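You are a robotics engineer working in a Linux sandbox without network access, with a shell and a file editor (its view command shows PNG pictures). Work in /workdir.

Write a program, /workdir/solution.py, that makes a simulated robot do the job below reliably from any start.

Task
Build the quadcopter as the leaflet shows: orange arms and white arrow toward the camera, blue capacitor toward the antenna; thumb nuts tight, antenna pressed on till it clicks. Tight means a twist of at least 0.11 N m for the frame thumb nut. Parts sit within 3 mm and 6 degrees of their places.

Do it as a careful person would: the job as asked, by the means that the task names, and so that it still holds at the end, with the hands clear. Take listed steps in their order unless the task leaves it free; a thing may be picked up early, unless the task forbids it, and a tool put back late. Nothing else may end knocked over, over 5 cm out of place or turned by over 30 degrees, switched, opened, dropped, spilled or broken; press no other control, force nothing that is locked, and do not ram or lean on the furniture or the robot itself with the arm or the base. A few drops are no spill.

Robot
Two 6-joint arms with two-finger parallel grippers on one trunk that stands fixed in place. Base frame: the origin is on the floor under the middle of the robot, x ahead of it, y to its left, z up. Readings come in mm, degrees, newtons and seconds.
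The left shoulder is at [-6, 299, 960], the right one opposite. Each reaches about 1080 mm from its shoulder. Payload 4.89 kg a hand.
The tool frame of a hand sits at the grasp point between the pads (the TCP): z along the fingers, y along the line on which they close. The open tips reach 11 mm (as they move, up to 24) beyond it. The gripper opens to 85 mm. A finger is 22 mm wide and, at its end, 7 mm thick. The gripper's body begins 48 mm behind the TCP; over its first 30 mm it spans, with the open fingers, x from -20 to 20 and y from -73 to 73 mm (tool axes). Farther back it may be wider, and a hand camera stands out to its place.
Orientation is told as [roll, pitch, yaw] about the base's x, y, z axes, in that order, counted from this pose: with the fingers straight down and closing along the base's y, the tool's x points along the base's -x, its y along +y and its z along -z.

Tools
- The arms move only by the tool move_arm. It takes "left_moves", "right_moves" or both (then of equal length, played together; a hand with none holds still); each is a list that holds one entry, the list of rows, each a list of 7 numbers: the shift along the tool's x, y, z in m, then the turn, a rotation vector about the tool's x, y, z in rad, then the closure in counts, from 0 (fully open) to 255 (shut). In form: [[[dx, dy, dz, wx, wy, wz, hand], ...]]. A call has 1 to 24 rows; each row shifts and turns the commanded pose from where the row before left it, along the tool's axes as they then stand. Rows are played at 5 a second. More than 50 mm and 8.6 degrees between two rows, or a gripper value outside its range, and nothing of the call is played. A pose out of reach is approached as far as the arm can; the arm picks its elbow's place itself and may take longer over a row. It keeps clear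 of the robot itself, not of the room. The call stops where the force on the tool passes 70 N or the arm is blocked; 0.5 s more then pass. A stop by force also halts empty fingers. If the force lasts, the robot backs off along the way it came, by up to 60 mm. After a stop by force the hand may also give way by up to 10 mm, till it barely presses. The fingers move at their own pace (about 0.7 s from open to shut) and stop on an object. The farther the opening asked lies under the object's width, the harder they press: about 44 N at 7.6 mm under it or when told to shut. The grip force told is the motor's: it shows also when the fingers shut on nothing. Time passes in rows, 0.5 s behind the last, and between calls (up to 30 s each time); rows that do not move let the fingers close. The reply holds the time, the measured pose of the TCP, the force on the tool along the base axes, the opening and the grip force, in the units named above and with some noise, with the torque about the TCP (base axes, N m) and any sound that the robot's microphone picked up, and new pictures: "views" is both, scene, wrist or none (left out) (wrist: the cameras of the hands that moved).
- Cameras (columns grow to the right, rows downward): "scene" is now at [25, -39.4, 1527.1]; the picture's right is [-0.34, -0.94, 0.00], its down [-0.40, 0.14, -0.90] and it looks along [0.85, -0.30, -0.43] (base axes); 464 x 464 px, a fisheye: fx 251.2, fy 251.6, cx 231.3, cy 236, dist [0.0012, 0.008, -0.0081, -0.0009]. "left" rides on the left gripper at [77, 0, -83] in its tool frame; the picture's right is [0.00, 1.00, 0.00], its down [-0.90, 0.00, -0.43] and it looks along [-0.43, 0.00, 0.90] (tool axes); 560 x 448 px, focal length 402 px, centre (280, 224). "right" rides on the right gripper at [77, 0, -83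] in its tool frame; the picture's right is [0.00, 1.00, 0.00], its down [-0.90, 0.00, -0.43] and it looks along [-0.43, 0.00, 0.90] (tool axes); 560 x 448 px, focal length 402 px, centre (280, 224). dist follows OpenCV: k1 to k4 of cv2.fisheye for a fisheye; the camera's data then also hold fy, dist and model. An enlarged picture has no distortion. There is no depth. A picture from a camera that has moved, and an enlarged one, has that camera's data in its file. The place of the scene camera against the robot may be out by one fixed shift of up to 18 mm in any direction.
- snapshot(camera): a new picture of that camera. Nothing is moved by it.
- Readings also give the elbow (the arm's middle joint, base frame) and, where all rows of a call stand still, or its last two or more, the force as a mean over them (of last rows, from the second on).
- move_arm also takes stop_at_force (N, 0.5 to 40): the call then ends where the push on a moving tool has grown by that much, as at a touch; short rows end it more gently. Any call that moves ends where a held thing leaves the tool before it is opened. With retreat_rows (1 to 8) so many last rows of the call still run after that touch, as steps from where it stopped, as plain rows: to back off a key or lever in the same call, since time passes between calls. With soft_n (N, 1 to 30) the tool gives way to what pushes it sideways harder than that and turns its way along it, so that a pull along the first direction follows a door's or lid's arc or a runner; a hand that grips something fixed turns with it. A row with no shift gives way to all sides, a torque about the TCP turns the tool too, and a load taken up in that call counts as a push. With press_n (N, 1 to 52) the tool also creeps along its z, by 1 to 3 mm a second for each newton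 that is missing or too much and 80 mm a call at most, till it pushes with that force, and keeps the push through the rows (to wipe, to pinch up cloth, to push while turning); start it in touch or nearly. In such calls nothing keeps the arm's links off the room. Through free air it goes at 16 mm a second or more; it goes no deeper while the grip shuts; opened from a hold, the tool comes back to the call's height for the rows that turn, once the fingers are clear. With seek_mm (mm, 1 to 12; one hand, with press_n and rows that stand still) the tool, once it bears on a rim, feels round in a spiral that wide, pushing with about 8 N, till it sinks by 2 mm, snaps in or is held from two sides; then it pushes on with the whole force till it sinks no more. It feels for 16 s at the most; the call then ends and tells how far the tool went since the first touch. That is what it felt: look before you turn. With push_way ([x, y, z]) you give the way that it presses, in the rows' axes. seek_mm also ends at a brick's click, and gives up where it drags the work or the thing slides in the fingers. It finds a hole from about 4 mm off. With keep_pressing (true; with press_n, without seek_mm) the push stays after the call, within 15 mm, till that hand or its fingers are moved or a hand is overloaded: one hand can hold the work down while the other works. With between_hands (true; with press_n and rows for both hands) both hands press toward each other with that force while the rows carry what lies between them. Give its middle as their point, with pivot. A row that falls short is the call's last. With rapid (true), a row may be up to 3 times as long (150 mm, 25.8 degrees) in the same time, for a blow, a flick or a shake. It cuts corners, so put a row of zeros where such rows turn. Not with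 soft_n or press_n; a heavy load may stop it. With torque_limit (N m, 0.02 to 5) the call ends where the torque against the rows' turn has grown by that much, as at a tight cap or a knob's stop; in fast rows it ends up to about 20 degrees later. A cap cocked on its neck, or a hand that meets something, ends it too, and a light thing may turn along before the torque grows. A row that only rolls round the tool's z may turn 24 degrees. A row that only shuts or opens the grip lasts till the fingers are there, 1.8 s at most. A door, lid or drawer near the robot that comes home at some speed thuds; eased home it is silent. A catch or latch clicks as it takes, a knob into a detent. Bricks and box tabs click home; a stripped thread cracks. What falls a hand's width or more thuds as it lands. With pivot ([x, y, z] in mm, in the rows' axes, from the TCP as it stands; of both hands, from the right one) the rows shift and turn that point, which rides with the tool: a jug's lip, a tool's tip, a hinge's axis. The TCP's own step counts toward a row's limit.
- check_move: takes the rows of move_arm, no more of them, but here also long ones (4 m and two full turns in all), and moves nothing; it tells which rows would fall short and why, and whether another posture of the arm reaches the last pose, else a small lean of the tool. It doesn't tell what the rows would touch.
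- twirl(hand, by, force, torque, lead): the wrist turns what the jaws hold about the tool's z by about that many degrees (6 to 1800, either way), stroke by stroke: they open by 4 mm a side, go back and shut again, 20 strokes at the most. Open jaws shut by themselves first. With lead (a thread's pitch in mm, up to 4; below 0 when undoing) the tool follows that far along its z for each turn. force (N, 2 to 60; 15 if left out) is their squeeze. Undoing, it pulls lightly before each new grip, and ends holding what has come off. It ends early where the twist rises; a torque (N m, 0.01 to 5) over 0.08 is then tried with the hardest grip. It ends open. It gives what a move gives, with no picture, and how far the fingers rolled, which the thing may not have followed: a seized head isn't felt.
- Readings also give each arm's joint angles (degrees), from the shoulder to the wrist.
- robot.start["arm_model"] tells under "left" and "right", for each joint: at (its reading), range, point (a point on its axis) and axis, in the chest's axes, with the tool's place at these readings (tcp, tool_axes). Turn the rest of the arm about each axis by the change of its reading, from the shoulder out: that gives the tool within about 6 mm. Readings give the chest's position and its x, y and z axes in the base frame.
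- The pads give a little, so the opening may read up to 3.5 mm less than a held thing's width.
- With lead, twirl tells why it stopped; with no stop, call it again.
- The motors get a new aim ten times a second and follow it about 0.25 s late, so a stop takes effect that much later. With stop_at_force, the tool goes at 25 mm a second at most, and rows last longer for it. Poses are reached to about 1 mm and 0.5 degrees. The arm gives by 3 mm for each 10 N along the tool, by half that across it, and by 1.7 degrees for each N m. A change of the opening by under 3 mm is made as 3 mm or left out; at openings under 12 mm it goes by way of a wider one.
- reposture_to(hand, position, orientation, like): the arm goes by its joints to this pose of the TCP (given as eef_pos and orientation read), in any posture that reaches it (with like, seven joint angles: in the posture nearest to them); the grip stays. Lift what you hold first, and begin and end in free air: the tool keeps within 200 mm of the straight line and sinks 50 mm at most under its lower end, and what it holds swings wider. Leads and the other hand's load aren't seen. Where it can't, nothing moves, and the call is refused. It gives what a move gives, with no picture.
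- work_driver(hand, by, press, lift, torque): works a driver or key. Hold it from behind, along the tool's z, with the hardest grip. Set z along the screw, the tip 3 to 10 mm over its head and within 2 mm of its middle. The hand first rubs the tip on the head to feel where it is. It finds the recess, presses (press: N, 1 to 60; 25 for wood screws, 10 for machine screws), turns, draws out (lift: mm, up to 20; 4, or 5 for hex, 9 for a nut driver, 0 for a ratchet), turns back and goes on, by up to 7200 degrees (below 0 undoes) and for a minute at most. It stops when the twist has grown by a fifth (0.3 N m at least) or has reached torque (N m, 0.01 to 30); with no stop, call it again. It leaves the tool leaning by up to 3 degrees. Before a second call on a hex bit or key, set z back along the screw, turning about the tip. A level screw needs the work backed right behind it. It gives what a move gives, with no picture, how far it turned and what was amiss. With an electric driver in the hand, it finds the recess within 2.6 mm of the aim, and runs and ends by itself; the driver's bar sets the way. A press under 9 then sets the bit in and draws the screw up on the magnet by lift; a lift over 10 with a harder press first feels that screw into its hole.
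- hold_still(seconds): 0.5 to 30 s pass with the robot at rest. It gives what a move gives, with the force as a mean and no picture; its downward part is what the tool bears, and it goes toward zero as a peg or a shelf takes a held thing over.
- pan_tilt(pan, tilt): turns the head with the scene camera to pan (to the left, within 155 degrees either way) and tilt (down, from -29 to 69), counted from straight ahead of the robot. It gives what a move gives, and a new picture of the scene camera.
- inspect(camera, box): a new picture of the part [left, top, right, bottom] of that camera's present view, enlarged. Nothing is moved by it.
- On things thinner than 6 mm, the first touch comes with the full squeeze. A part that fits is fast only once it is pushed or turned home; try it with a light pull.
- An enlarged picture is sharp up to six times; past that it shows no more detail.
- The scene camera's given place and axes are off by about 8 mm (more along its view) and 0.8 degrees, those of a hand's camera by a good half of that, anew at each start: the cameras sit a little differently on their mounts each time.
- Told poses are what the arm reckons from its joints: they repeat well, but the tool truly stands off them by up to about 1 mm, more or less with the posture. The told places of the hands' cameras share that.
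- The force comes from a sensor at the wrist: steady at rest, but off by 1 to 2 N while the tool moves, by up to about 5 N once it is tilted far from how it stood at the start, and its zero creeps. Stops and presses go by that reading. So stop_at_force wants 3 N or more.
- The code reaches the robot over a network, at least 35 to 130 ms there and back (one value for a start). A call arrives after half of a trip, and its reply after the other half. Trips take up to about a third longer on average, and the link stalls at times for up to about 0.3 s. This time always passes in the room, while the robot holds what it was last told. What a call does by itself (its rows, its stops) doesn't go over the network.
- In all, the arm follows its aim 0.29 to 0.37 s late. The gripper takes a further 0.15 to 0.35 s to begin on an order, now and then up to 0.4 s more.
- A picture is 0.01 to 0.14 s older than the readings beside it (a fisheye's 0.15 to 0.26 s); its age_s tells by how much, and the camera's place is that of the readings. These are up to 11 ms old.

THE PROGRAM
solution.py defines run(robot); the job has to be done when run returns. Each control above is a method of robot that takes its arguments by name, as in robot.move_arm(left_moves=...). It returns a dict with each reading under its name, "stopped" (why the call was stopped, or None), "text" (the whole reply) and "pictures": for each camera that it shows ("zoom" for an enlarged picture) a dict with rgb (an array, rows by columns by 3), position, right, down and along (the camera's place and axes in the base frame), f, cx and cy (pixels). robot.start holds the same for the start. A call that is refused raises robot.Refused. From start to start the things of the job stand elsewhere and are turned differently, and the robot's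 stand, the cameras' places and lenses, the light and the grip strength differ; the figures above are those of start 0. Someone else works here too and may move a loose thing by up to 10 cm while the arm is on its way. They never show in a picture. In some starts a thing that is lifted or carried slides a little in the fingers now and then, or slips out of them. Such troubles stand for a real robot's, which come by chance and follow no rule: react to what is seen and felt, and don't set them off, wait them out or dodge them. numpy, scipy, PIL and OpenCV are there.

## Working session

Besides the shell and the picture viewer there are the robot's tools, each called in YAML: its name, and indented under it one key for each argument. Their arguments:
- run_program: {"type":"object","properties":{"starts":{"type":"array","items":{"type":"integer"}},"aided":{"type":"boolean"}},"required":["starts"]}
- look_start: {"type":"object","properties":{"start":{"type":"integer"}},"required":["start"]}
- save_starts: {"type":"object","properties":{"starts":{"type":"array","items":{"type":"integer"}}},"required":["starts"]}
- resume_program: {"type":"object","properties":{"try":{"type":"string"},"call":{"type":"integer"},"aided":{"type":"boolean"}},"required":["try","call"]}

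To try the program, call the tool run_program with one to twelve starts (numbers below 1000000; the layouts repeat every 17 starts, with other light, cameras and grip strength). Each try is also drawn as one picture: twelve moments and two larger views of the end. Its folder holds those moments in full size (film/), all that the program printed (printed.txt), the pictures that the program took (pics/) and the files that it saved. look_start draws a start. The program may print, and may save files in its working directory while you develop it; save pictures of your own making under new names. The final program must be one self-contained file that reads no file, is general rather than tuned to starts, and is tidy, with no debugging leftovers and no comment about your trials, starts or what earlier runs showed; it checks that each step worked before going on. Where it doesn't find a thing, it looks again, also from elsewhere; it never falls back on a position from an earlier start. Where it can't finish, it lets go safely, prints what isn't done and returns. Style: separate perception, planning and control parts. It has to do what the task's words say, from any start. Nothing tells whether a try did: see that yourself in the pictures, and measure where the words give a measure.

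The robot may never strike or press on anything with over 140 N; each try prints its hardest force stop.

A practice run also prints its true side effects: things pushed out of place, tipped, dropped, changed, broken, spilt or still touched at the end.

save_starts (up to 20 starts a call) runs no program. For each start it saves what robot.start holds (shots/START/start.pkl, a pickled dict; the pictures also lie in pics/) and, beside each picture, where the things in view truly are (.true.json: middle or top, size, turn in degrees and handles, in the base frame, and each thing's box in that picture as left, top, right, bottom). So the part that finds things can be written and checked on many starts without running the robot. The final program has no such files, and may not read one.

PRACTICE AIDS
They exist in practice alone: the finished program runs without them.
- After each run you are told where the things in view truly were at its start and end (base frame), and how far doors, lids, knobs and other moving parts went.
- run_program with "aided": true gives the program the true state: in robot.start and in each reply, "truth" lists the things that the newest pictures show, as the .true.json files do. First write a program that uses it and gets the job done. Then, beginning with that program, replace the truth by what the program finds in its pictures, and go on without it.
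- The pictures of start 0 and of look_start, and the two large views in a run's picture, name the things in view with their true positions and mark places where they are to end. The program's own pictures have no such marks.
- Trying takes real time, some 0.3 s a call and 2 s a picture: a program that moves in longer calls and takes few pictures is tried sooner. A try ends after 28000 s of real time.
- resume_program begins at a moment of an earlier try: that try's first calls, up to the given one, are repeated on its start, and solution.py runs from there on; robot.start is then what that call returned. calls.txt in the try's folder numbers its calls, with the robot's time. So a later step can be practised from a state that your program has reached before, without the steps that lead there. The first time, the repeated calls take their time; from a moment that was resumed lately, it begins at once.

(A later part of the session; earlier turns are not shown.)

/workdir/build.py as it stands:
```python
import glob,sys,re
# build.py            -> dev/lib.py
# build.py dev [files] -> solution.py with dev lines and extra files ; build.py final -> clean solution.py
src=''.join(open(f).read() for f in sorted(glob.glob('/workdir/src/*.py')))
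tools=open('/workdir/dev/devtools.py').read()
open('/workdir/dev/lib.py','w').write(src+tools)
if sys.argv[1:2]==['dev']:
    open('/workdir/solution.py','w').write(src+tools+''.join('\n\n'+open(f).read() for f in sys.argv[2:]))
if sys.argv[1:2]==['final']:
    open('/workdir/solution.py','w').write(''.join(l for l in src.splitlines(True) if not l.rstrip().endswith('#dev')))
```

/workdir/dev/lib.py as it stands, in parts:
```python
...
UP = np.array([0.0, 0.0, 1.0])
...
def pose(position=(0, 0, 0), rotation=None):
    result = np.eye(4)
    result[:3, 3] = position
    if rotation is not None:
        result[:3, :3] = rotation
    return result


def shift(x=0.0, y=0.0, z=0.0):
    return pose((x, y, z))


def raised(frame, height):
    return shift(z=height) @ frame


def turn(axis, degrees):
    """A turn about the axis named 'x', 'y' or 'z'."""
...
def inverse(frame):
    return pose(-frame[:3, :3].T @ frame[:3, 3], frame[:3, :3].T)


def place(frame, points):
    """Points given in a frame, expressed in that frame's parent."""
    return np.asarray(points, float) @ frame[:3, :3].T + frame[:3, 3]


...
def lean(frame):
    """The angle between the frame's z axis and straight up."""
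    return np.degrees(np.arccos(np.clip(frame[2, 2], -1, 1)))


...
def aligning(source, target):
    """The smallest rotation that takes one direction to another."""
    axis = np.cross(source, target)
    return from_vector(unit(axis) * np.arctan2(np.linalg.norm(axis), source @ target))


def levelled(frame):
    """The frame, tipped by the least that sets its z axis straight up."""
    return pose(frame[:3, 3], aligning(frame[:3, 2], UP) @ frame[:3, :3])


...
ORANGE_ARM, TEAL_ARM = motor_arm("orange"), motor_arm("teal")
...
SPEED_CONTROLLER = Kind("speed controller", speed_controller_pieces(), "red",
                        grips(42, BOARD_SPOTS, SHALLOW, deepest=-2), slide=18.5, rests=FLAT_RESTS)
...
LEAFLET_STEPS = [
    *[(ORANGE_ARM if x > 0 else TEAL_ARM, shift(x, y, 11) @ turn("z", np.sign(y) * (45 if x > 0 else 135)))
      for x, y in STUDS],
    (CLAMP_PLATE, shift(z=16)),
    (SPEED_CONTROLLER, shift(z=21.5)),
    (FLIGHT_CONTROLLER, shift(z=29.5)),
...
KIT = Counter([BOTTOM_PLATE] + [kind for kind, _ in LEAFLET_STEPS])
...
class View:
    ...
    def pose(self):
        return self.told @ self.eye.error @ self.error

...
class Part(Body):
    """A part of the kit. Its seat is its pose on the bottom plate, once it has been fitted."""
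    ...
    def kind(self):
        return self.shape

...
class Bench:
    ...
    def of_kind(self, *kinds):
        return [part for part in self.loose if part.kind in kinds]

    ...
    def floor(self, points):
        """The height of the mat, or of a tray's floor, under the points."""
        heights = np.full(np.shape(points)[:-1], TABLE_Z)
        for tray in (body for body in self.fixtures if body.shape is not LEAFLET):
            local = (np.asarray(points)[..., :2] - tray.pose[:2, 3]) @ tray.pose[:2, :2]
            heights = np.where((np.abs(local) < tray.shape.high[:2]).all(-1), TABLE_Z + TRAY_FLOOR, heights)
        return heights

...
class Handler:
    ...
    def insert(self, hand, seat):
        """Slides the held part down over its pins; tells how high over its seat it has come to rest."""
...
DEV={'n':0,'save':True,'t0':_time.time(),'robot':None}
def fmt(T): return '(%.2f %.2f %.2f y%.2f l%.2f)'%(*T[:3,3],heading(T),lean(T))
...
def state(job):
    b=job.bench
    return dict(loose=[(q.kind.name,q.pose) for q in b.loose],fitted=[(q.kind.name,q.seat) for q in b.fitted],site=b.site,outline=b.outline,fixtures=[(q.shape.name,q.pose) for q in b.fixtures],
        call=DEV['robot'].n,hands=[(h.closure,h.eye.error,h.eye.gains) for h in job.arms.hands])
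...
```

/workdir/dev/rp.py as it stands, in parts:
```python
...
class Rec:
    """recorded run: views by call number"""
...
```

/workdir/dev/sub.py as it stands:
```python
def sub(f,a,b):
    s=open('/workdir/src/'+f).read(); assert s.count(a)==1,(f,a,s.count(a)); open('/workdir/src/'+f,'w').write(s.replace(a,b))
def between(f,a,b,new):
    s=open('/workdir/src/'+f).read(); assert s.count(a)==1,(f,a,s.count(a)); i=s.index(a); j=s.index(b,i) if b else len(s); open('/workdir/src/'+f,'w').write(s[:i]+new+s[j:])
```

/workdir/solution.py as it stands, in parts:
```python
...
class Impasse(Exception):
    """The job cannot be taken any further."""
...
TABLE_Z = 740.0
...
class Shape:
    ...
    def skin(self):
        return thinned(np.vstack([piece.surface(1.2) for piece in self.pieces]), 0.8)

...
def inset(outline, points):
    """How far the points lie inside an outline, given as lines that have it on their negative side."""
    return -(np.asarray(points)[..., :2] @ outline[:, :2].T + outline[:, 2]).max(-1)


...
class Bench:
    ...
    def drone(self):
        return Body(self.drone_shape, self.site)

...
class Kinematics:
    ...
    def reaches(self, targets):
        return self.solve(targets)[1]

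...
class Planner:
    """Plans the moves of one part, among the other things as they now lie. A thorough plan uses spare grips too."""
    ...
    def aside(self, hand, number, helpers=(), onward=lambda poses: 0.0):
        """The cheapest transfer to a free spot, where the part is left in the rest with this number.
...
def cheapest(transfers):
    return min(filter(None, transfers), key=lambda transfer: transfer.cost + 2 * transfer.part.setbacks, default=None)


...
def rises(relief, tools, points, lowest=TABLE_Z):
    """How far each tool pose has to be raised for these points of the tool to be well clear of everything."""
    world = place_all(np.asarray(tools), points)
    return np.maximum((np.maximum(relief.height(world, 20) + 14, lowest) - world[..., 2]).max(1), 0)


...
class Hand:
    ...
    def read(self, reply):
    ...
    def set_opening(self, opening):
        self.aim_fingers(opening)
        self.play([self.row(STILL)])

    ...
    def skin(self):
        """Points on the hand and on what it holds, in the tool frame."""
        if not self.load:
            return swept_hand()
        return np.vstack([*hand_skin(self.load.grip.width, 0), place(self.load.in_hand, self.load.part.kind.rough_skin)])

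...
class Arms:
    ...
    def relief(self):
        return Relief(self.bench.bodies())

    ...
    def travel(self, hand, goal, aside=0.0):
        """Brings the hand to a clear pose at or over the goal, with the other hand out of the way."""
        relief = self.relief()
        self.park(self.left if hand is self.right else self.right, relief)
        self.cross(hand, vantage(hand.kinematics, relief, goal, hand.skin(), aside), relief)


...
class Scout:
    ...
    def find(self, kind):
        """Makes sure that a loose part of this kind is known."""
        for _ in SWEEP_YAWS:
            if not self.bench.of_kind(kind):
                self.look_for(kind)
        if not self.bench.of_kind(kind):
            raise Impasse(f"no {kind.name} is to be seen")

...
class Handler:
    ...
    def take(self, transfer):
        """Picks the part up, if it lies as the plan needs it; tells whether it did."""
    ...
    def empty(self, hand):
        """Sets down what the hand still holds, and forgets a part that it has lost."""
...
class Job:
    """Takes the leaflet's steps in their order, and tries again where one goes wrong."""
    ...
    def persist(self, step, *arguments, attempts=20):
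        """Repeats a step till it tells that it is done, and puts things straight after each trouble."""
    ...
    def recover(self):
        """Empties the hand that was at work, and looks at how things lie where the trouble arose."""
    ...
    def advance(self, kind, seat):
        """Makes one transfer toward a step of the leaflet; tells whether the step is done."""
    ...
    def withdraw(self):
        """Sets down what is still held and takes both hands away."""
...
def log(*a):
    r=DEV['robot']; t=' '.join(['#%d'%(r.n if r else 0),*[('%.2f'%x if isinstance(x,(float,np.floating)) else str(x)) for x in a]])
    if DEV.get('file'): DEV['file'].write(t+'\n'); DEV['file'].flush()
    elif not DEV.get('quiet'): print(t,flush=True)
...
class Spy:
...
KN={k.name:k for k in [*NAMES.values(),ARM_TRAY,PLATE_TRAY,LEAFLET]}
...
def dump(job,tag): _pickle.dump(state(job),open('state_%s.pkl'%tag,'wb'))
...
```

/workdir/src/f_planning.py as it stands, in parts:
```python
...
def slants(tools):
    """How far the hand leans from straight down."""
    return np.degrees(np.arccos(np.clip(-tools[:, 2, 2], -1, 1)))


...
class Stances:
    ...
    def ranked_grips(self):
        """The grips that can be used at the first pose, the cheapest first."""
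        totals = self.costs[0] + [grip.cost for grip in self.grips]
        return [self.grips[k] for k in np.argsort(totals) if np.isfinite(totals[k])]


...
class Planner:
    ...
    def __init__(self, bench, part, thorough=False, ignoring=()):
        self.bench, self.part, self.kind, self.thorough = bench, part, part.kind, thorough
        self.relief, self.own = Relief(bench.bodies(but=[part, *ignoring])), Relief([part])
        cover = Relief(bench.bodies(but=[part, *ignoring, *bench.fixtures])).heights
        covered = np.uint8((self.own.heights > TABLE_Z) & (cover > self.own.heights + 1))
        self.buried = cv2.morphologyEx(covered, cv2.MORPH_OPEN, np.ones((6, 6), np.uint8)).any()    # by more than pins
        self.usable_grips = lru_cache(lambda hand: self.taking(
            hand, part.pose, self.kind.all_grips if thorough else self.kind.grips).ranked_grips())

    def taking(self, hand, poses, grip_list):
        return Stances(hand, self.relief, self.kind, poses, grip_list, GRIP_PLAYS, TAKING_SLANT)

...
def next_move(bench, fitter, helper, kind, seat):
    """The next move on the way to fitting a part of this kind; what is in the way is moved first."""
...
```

```bash
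cd /workdir && cat /tmp/a.txt; cat >> dev/t28.py <<'E'
  import resource; print('max rss MB',resource.getrusage(resource.RUSAGE_SELF).ru_maxrss//1024)
E
timeout 560 python3 dev/t28.py 018_start6
```

```text
timeout: failed to run command ‘/usr/bin/time’: No such file or directory
018_start6 OK (790.00 -190.00 740.00 y90.00 l0.00) 26 35s R~ bottom c0.3 t0/0 p5 ->(790,-190,90) | R orange c2.9 t25/30 p5 | R orange c3.3 t5/0 p5 | R teal m c1.4 t10/15 p5 | L~ teal m c4.6 t5/5 p5 ->(728,30,29) | R teal m c0.6 t5/0 p5 | R clamp  c0.1 t0/0 p5 | R speed  c0.9 t0/0 p5 | R~ flight c6.5 t0/0 p5 ->(830,-425,-75) | R flight c2.0 t0/0 p5 | L~ nose c c6.5 t15/15 p5 ->(765,40,0) | R nose c c1.3 t0/0 p5 | R stando c1.4 t0/0 p5 | R stando c1.3 t0/0 p5 | R stando c2.1 t0/0 p5 | R stando c6.7 t45/45 p5 | R top pl c1.2 t0/0 p5 | R thumb  c0.0 t0/0 p5 | R~ thumb  c3.5 t0/0 p5 ->(860,-425,-14) | R thumb  c0.0 t0/0 p5 | R~ thumb  c3.7 t0/0 p5 ->(860,-395,-14) | R thumb  c0.0 t0/0 p5 | R~ thumb  c4.8 t0/0 p5 ->(815,-545,-14) | R thumb  c0.0 t0/0 p5 | L~ antenn c3.3 t0/0 p5 ->(770,40,-14) | R antenn c0.0 t0/0 p5
max rss MB 1574
```

```bash
cd /workdir && python3 - <<'E'
import sys; sys.path.insert(0,'/workdir/dev')
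from sub import *
sub('f_planning.py','''        self.usable_grips = lru_cache(lambda hand: self.taking(
            hand, part.pose, self.kind.all_grips if thorough else self.kind.grips).ranked_grips())
''','''        self.usable = {}

    def usable_grips(self, hand):
        """The grips with which the hand can take the part as it lies, the cheapest first."""
        if hand not in self.usable:
            grip_list = self.kind.all_grips if self.thorough else self.kind.grips
            self.usable[hand] = self.taking(hand, self.part.pose, grip_list).ranked_grips()
        return self.usable[hand]
''')
E
python3 build.py; cat > dev/t40.py <<'E'
# planner on failure states
from t28 import *
def lie(job,kind,T):
    b=job.bench; c=b.of_kind(kind); 
    if c and len(c)+sum(p.kind is kind for p in b.fitted)>=KIT[kind]: b.loose.remove(min(c,key=lambda p:np.linalg.norm(p.centre-T[:3,3])))
    b.loose.append(Part(kind,T))
def onestep(job,name):
    b=job.bench; kind,seat=LEAFLET_STEPS[len(b.fitted)-1]; DEV['quiet']=True
    for i in range(8):
        t0=time.time(); t=next_move(b,job.arms.right,job.arms.left,kind,seat)
        if t is None: print(name,'NO WAY %.1fs'%(time.time()-t0)); return False
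        if isinstance(t,Drag): print(name,'DRAG',t.hand.side,t.part.kind.name,'c%.1f'%t.cost,fmt(t.tool),t.way.round(),'%.1fs'%(time.time()-t0)); t.part.pose=shift(*t.way)@t.part.pose; continue
        print(name,t.hand.side,t.part.kind.name,'c%.1f'%t.cost,'final' if t.final else '',fmt(t.start),'->',fmt(t.goal),'w',t.grip.width,'gc%.1f'%t.grip.cost,'slant %.0f/%.0f'%(slants((t.start@t.grip.tool)[None])[0],slants((t.goal@t.grip.tool)[None])[0]),'%.1fs'%(time.time()-t0))
        if t.final: return True
        k=t.part.kind; T=t.goal
        r=min(k.rests,key=lambda r:min(lean(inverse(pose(rotation=r[:3,:3]@q[:3,:3]))@turn('z',0)@pose(rotation=aligning(UP,UP)))*0+np.linalg.norm((r@q)[2,:3]-T[2,:3]) for q in k.turns))
        if k.rests is not None and 60<lean(r)<80 and len(k.rests)==4: T=levelled(T)
        T=raised(T,b.floor(place(T,k.centre))-place(T,k.vertices)[:,2].min()); t.part.pose=T
if __name__=='__main__':
    r=Rec('025_start8',0); r.state(6); lie(r.job,SPEED_CONTROLLER,shift(793.27,-416.54,740.5)@turn('z',-22.2)); onestep(r.job,'s8')
    r=Rec('025_start9',0); r.state(2); lie(r.job,ORANGE_ARM,shift(826.83,-250.46,743.03)@turn('z',52.95)@turn('y',-4.9)); onestep(r.job,'s9')
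    import resource; print('max rss MB',resource.getrusage(resource.RUSAGE_SELF).ru_maxrss//1024)
E
timeout 560 python3 dev/t40.py; grep -E "DROP|TROUBLE|ADMITTED| admit |plan |fell|=== " runs/025_start11/log.txt | tail -22
```

```text
s8 right speed controller c5.7  (793.27 -416.54 740.50 y-22.20 l0.00) -> (822.51 -405.68 743.00 y150.00 l0.00) w 59 gc1.8 slant 0/0 2.8s
s8 right speed controller c1.4 final (822.51 -405.68 740.00 y150.00 l0.00) -> (788.54 -285.29 761.58 y90.36 l0.02) w 42 gc0.7 slant 0/0 0.1s
s9 right orange motor arm c1.4 final (826.83 -250.46 743.03 y52.95 l4.90) -> (768.82 -271.47 750.89 y-135.31 l0.06) w 12.4 gc0.0 slant 10/15 0.3s
max rss MB 207
#417 DROP speed controller at [856.7, -179.4, 849.8] opening 0.00
#417 TROUBLE the right arm did not get there (DROPPED by harness)
#427    admit speed controller (881.39 -180.97 751.10 y-88.92 l30.43) 0.74 609.00
#427    ADMITTED err [-0.3 -1.3  0.4] yaw 0 lean 30/31
#434    admit speed controller (881.24 -180.86 751.66 y-89.11 l30.95) 0.79 708.00
#434    ADMITTED err [-0.3 -1.2  0.9] yaw -0 lean 31/31
#434 TROUBLE there is no way to grip the speed controller
#441    admit speed controller (881.31 -180.94 751.46 y-89.11 l30.85) 0.80 714.00
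#441    ADMITTED err [-0.3 -1.2  0.7] yaw -0 lean 31/31
#441 TROUBLE there is no way to grip the speed controller
#448    admit speed controller (881.31 -180.98 751.78 y-89.13 l30.87) 0.78 696.00
#448    ADMITTED err [-0.3 -1.3  1.1] yaw -0 lean 31/31
#448 TROUBLE there is no way to grip the speed controller
#455    admit speed controller (881.26 -180.81 751.66 y-89.05 l30.97) 0.80 711.00
#455    ADMITTED err [-0.3 -1.1  0.9] yaw -0 lean 31/31
#455 TROUBLE there is no way to grip the speed controller
#462    admit speed controller (881.15 -180.83 751.52 y-89.10 l30.96) 0.76 681.00
#462    ADMITTED err [-0.4 -1.2  0.8] yaw -0 lean 31/31
#462 TROUBLE there is no way to grip the speed controller
#469    admit speed controller (881.29 -181.02 751.55 y-89.15 l30.75) 0.79 705.00
#469    ADMITTED err [-0.3 -1.3  0.8] yaw -0 lean 31/31
#469 TROUBLE there is no way to grip the speed controller
```

```bash
cd /workdir && cat > dev/floor.py <<'E'
# mode B stress: drop parts along the way to the drone, then recover till the final grip has been taken
def run(robot):
    robot=Spy(robot); job=Job(robot); b=job.bench; H=job.handler; rng=np.random.default_rng(); done=[]; t_end=_time.time()+DEV.get('minutes',45)*60
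    job.persist(job.scout.survey,attempts=4); dump(job,'survey'); job.persist(job.place_bottom_plate)
    seats={k:s for k,s in LEAFLET_STEPS}; real_next=next_move; skip=[]
    class Proxy:
        def __getattr__(s,n): return getattr(b,n)
        def of_kind(s,*k): return [p for p in b.of_kind(*k) if not any(np.linalg.norm(p.centre-c)<5 for c in skip)] or b.of_kind(*k)
    globals()['next_move']=lambda bench,*a:real_next(Proxy(),*a)
    def fake_fit(hand,seat):
        H.empty(hand); done.append(1)
    H.fit=fake_fit
    def scramble(kind):
        job.scout.find(kind); part=rng.choice(b.of_kind(kind)); skip[:]=[p.centre for p in b.of_kind(kind) if p is not part]
        move=cheapest(Planner(b,part).aside(h,0) for h in job.arms.hands) or cheapest(Planner(b,part,True).aside(h,None) for h in job.arms.hands)
        if not move: log('cannot scramble',kind.name); raise Impasse('noscramble')
        job.move=move
        if not H.take(move): return False
        hand=move.hand
        for i in range(300):
            f=rng.uniform(0.05,0.95); spot=(1-f)*part.centre+f*b.drone().centre+rng.normal(size=3)*25; spot[2]=TABLE_Z+20
            tool=pose(spot,hand.pose[:3,:3])@turn('y',rng.uniform(-1,1)*DEV.get('tilt',70))@turn('x',rng.uniform(-15,15))
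            tool=raised(tool,rises(job.arms.relief(),[tool],hand.skin(),TABLE_Z+35)[0])
            if slants(tool[None])[0]<72 and hand.kinematics.reaches([tool,raised(tool,60)]).all() and inset(b.outline,spot[None,:2])[0]>70 and tool[2,3]<TABLE_Z+110: break
        else: tool=hand.aim
        job.arms.travel(hand,tool); hand.set_opening(min(hand.opening+10,85)); hand.set_opening(0); log('DROP',kind.name,fmt(hand.pose@hand.load.in_hand),hand.opening)
        job.recover(); return True
    def step(kind):
        job.advance(kind,seats[kind]); return bool(done)
    kinds=[KN[n] for n in DEV.get('kinds',['thumb nut','thumb nut','standoff','antenna','nose camera','top plate','flight controller','speed controller','clamp plate'])]
    for i in rng.permutation(len(kinds)):
        if _time.time()>t_end: break
        kind=kinds[i]; log('=== trial',kind.name); DEV['troubles']=0; done.clear(); n0=robot.n
        try:
            job.persist(scramble,kind,attempts=4); dump(job,'d%d'%robot.n); job.persist(step,kind,attempts=12); res='OK'
        except Impasse as e:
            res='FAILED %s'%e
            try: job.recover()
            except Exception as e2: log('recover failed',e2)
        log('=== result',kind.name,res); print(kind.name,res,n0,robot.n)
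    job.withdraw()
E
python3 build.py dev dev/floor.py && python3 -c "import ast;ast.parse(open('solution.py').read())"
```

```text
(no output)
```

run_program:
  starts: [12,13,14,15]
  aided: true

```text
start 12: the program ran to its end; ended at 1504 s after 741 calls; force stops 0; side effects: none; picture: runs/027_start12/film.png
truly, at the start (base frame, mm): bottom plate middle [757.0, -190.0, 767.0], turned 59.0 degrees; orange motor arm middle [690.0, 96.0, 769.0], turned -92.0 degrees; standoff middle [660.0, -400.0, 758.0], turned 85.0 degrees; orange motor arm middle [790.0, 91.0, 769.0], turned -92.0 degrees; standoff middle [893.0, -451.0, 754.0], turned 136.0 degrees; teal motor arm middle [740.0, 94.0, 769.0], turned -92.0 degrees; standoff middle [854.0, -440.0, 758.0], turned 141.0 degrees; teal motor arm middle [839.0, 89.0, 769.0], turned -92.0 degrees; standoff middle [643.0, -529.0, 754.0], turned 129.0 degrees; clamp plate middle [665.0, -622.0, 762.0], turned -61.0 degrees; speed controller board middle [759.0, -407.0, 749.0], turned -54.0 degrees; flight controller board middle [843.0, -393.0, 748.0], turned -90.0 degrees; nose camera middle [755.0, 211.0, 757.0], turned -34.0 degrees; top plate middle [766.0, -588.0, 755.0], turned 0.0 degrees; frame thumb nut middle [691.0, -375.0, 750.0], turned -90.0 degrees; frame thumb nut middle [694.0, -469.0, 750.0], turned -165.0 degrees
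truly, at the end (base frame, mm): bottom plate middle [739.0, -206.0, 767.0], turned 90.0 degrees; orange motor arm middle [739.0, 205.0, 764.0], turned 0.0 degrees; standoff middle [660.0, -400.0, 758.0], turned 85.0 degrees; orange motor arm middle [790.0, 91.0, 769.0], turned -92.0 degrees; teal motor arm middle [742.0, 94.0, 769.0], turned -94.0 degrees; standoff middle [854.0, -441.0, 758.0], turned 141.0 degrees; teal motor arm middle [839.0, 89.0, 769.0], turned -92.0 degrees; standoff middle [643.0, -529.0, 754.0], turned 129.0 degrees; clamp plate middle [769.0, -665.0, 752.0], turned 0.0 degrees; speed controller board middle [768.0, -394.0, 749.0], turned 0.0 degrees; flight controller board middle [829.0, -394.0, 748.0], turned -15.0 degrees; nose camera middle [768.0, -51.0, 753.0], turned 15.0 degrees; top plate middle [860.0, -184.0, 742.0], turned 149.0 degrees; frame thumb nut middle [691.0, -375.0, 750.0], turned -90.0 degrees; frame thumb nut middle [693.0, -469.0, 750.0], turned -165.0 degrees; frame thumb nut middle [784.0, -305.0, 746.0], turned -135.0 degrees
thumb nut OK 76 119
antenna OK 119 181
standoff OK 181 224
thumb nut OK 224 379
top plate OK 379 482
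flight controller OK 482 576
speed controller OK 576 618
clamp plate OK 618 660
nose camera OK 660 740

start 13: the program ran to its end; ended at 1597 s after 820 calls; force stops 0; side effects: none; picture: runs/027_start13/film.png
truly, at the start (base frame, mm): bottom plate middle [860.0, -306.0, 767.0], turned 56.0 degrees; orange motor arm middle [743.0, -3.0, 769.0], turned -90.0 degrees; standoff middle [784.0, -470.0, 758.0], turned -145.0 degrees; orange motor arm middle [843.0, -3.0, 769.0], turned -90.0 degrees; standoff middle [829.0, -619.0, 758.0], turned 168.0 degrees; teal motor arm middle [793.0, -3.0, 769.0], turned -90.0 degrees; teal motor arm middle [893.0, -3.0, 769.0], turned -90.0 degrees; standoff middle [796.0, -558.0, 758.0], turned -145.0 degrees; clamp plate middle [802.0, -713.0, 767.0], turned 79.0 degrees; speed controller board middle [859.0, -488.0, 749.0], turned -93.0 degrees; flight controller board middle [917.0, -498.0, 748.0], turned -93.0 degrees; nose camera middle [735.0, 148.0, 757.0], turned -62.0 degrees; top plate middle [829.0, -688.0, 755.0], turned -3.0 degrees; frame thumb nut middle [745.0, -472.0, 750.0], turned -173.0 degrees; frame thumb nut middle [903.0, -553.0, 750.0], turned -96.0 degrees; frame thumb nut middle [905.0, -630.0, 750.0], turned 167.0 degrees
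truly, at the end (base frame, mm): bottom plate middle [791.0, -308.0, 767.0], turned 90.0 degrees; orange motor arm middle [744.0, -2.0, 769.0], turned -91.0 degrees; orange motor arm middle [843.0, -2.0, 769.0], turned -90.0 degrees; standoff middle [829.0, -619.0, 758.0], turned 168.0 degrees; teal motor arm middle [785.0, 99.0, 764.0], turned 0.0 degrees; teal motor arm middle [893.0, -2.0, 769.0], turned -90.0 degrees; standoff middle [796.0, -559.0, 758.0], turned -145.0 degrees; clamp plate middle [771.0, -771.0, 752.0], turned 150.0 degrees; speed controller board middle [846.0, -500.0, 749.0], turned -15.0 degrees; flight controller board middle [770.0, -590.0, 748.0], turned -15.0 degrees; nose camera middle [769.0, -156.0, 753.0], turned 15.0 degrees; top plate middle [830.0, -689.0, 755.0], turned -2.0 degrees; frame thumb nut middle [746.0, -472.0, 750.0], turned -173.0 degrees; frame thumb nut middle [906.0, -631.0, 750.0], turned 167.0 degrees; frame thumb nut middle [771.0, -515.0, 750.0], turned -78.0 degrees; tail antenna middle [816.0, -185.0, 776.0], turned -111.0 degrees
Trying again: the fingers did not close on the thumb nut.
Trying again: the fingers did not close on the thumb nut.
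Trying again: the fingers did not close on the thumb nut.
thumb nut OK 76 247
nose camera OK 247 310
antenna OK 310 414
thumb nut FAILED too many tries 414 630
standoff OK 630 670
flight controller OK 670 714
Trying again: the right arm did not get there (stopped in row 5 (right hand): the held thing left the tool; the commanded pose is now the measured one).
top plate FAILED noscramble 714 734
clamp plate OK 734 776
speed controller OK 776 819

start 14: the program ran to its end; ended at 817 s after 367 calls; force stops 0; side effects: pressed on cabinet top with the arm or base; picture: runs/027_start14/film.png
truly, at the start (base frame, mm): bottom plate middle [834.0, -188.0, 767.0], turned -106.0 degrees; orange motor arm middle [728.0, 98.0, 769.0], turned -91.0 degrees; standoff middle [792.0, -366.0, 758.0], turned -91.0 degrees; orange motor arm middle [828.0, 97.0, 769.0], turned -91.0 degrees; standoff middle [969.0, -433.0, 754.0], turned 69.0 degrees; teal motor arm middle [778.0, 98.0, 769.0], turned -91.0 degrees; standoff middle [977.0, -466.0, 754.0], turned 94.0 degrees; teal motor arm middle [878.0, 96.0, 769.0], turned -91.0 degrees; standoff middle [720.0, -464.0, 758.0], turned -15.0 degrees; clamp plate middle [852.0, -612.0, 767.0], turned 100.0 degrees; speed controller board middle [842.0, -379.0, 749.0], turned -91.0 degrees; flight controller board middle [900.0, -386.0, 748.0], turned -91.0 degrees; nose camera middle [756.0, 224.0, 757.0], turned -91.0 degrees; top plate middle [820.0, -580.0, 755.0], turned -1.0 degrees; frame thumb nut middle [741.0, -353.0, 750.0], turned 67.0 degrees; frame thumb nut middle [720.0, -425.0, 750.0], turned 1.0 degrees
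truly, at the end (base frame, mm): bottom plate middle [790.0, -183.0, 767.0], turned -90.0 degrees; orange motor arm middle [726.0, 98.0, 769.0], turned -90.0 degrees; orange motor arm middle [828.0, 97.0, 769.0], turned -91.0 degrees; standoff middle [969.0, -433.0, 754.0], turned 69.0 degrees; teal motor arm middle [779.0, 98.0, 769.0], turned -91.0 degrees; standoff middle [977.0, -466.0, 754.0], turned 94.0 degrees; teal motor arm middle [878.0, 96.0, 769.0], turned -91.0 degrees; clamp plate middle [852.0, -612.0, 767.0], turned 100.0 degrees; speed controller board middle [830.0, -396.0, 749.0], turned -15.0 degrees; flight controller board middle [781.0, -380.0, 762.0], turned 155.0 degrees; top plate middle [820.0, -580.0, 755.0], turned -1.0 degrees; frame thumb nut middle [761.0, -426.0, 750.0], turned -7.0 degrees; frame thumb nut middle [830.0, -465.0, 750.0], turned 11.0 degrees; tail antenna middle [818.0, 122.0, 761.0], turned -66.0 degrees; plate tray middle [816.0, -477.0, 748.0], turned -91.0 degrees
utside); the commanded pose is now the measured one).
antenna FAILED dev limit 284 334
Trying again: the flight controller has left the fingers.
Trying again: the right arm did not get there (stopped in row 17 (right hand): the arm was blocked (forearm on something outside); the commanded pose is now the measured one).
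Trying again: the right arm did not get there (stopped in row 3 (right hand): the arm was blocked (forearm on something outside); the commanded pose is now the measured one).
Trying again: the right arm did not get there (stopped in row 4 (right hand): the arm was blocked (forearm on something outside); the commanded pose is now the measured one).
thumb nut FAILED too many tries 334 343
Trying again: the flight controller has left the fingers.
Trying again: the right arm did not get there (stopped in row 14 (right hand): the arm was blocked (forearm on something outside); the commanded pose is now the measured one).
Trying again: the right arm did not get there (stopped in row 5 (right hand): the arm was blocked (forearm on something outside); the commanded pose is now the measured one).
Trying again: the right arm did not get there (stopped in row 3 (right hand): the arm was blocked (forearm on something outside); the commanded pose is now the measured one).
standoff FAILED too many tries 343 352
Trying again: the flight controller has left the fingers.
Trying again: the right arm did not get there (stopped in row 13 (right hand): the arm was blocked (forearm on something outside); the commanded pose is now the measured one).
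Trying again: the right arm did not get there (stopped in row 2 (right hand): the arm was blocked (forearm on something outside); the commanded pose is now the measured one).
Trying again: the right arm did not get there (stopped in row 2 (right hand): the arm was blocked (forearm on something outside); the commanded pose is now the measured one).
clamp plate FAILED too many tries 352 361
While withdrawing: the right arm did not get there (stopped in row 3 (right hand): the arm was blocked (forearm on something outside); the commanded pose is now the measured one).
While withdrawing: the right arm did not get there (stopped in row 3 (right hand): the arm was blocked (forearm on something outside); the commanded pose is now the measured one).
While withdrawing: the right arm did not get there (stopped in row 3 (right hand): the arm was blocked (forearm on something outside); the commanded pose is now the measured one).

start 15: the program ran to its end; ended at 1579 s after 754 calls; force stops 0; side effects: none; picture: runs/027_start15/film.png
truly, at the start (base frame, mm): bottom plate middle [805.0, -138.0, 767.0], turned -20.0 degrees; orange motor arm middle [743.0, 97.0, 769.0], turned -90.0 degrees; orange motor arm middle [843.0, 97.0, 769.0], turned -90.0 degrees; teal motor arm middle [793.0, 97.0, 769.0], turned -90.0 degrees; standoff middle [701.0, -521.0, 758.0], turned -59.0 degrees; teal motor arm middle [893.0, 97.0, 769.0], turned -90.0 degrees; standoff middle [701.0, -548.0, 758.0], turned -103.0 degrees; clamp plate middle [771.0, -576.0, 767.0], turned -74.0 degrees; speed controller board middle [818.0, -374.0, 749.0], turned -88.0 degrees; flight controller board middle [876.0, -378.0, 748.0], turned -88.0 degrees; nose camera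 middle [960.0, 240.0, 753.0], turned 9.0 degrees; top plate middle [807.0, -576.0, 755.0], turned 2.0 degrees; frame thumb nut middle [768.0, -364.0, 750.0], turned -71.0 degrees; frame thumb nut middle [881.0, -445.0, 750.0], turned 58.0 degrees; frame thumb nut middle [867.0, -507.0, 750.0], turned 64.0 degrees; arm tray middle [811.0, 135.0, 747.0], turned -90.0 degrees
truly, at the end (base frame, mm): bottom plate middle [789.0, -172.0, 767.0], turned -90.0 degrees; orange motor arm middle [743.0, 97.0, 769.0], turned -90.0 degrees; standoff middle [816.0, -532.0, 758.0], turned 30.0 degrees; orange motor arm middle [842.0, 98.0, 769.0], turned -89.0 degrees; teal motor arm middle [793.0, 97.0, 769.0], turned -90.0 degrees; standoff middle [702.0, -521.0, 758.0], turned -59.0 degrees; teal motor arm middle [892.0, 98.0, 769.0], turned -89.0 degrees; standoff middle [702.0, -548.0, 758.0], turned -103.0 degrees; clamp plate middle [769.0, -50.0, 752.0], turned 15.0 degrees; speed controller board middle [814.0, -380.0, 749.0], turned 0.0 degrees; flight controller board middle [768.0, -291.0, 744.0], turned 30.0 degrees; nose camera middle [724.0, -171.0, 753.0], turned 15.0 degrees; top plate middle [785.0, -665.0, 742.0], turned 0.0 degrees; frame thumb nut middle [768.0, -364.0, 750.0], turned -71.0 degrees; frame thumb nut middle [868.0, -507.0, 750.0], turned 65.0 degrees; tail antenna middle [860.0, -186.0, 776.0], turned 113.0 degrees
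Trying again: the fingers did not close on the thumb nut.
Trying again: the fingers did not close on the thumb nut.
Trying again: the fingers did not close on the thumb nut.
Trying again: the fingers did not close on the thumb nut.
thumb nut OK 76 215
top plate OK 215 276
flight controller OK 276 337
speed controller OK 337 379
Trying again: the fingers did not close on the standoff.
Trying again: the fingers did not close on the standoff.
standoff OK 379 458
clamp plate OK 458 517
nose camera OK 517 599
thumb nut OK 599 689
antenna OK 689 753
```

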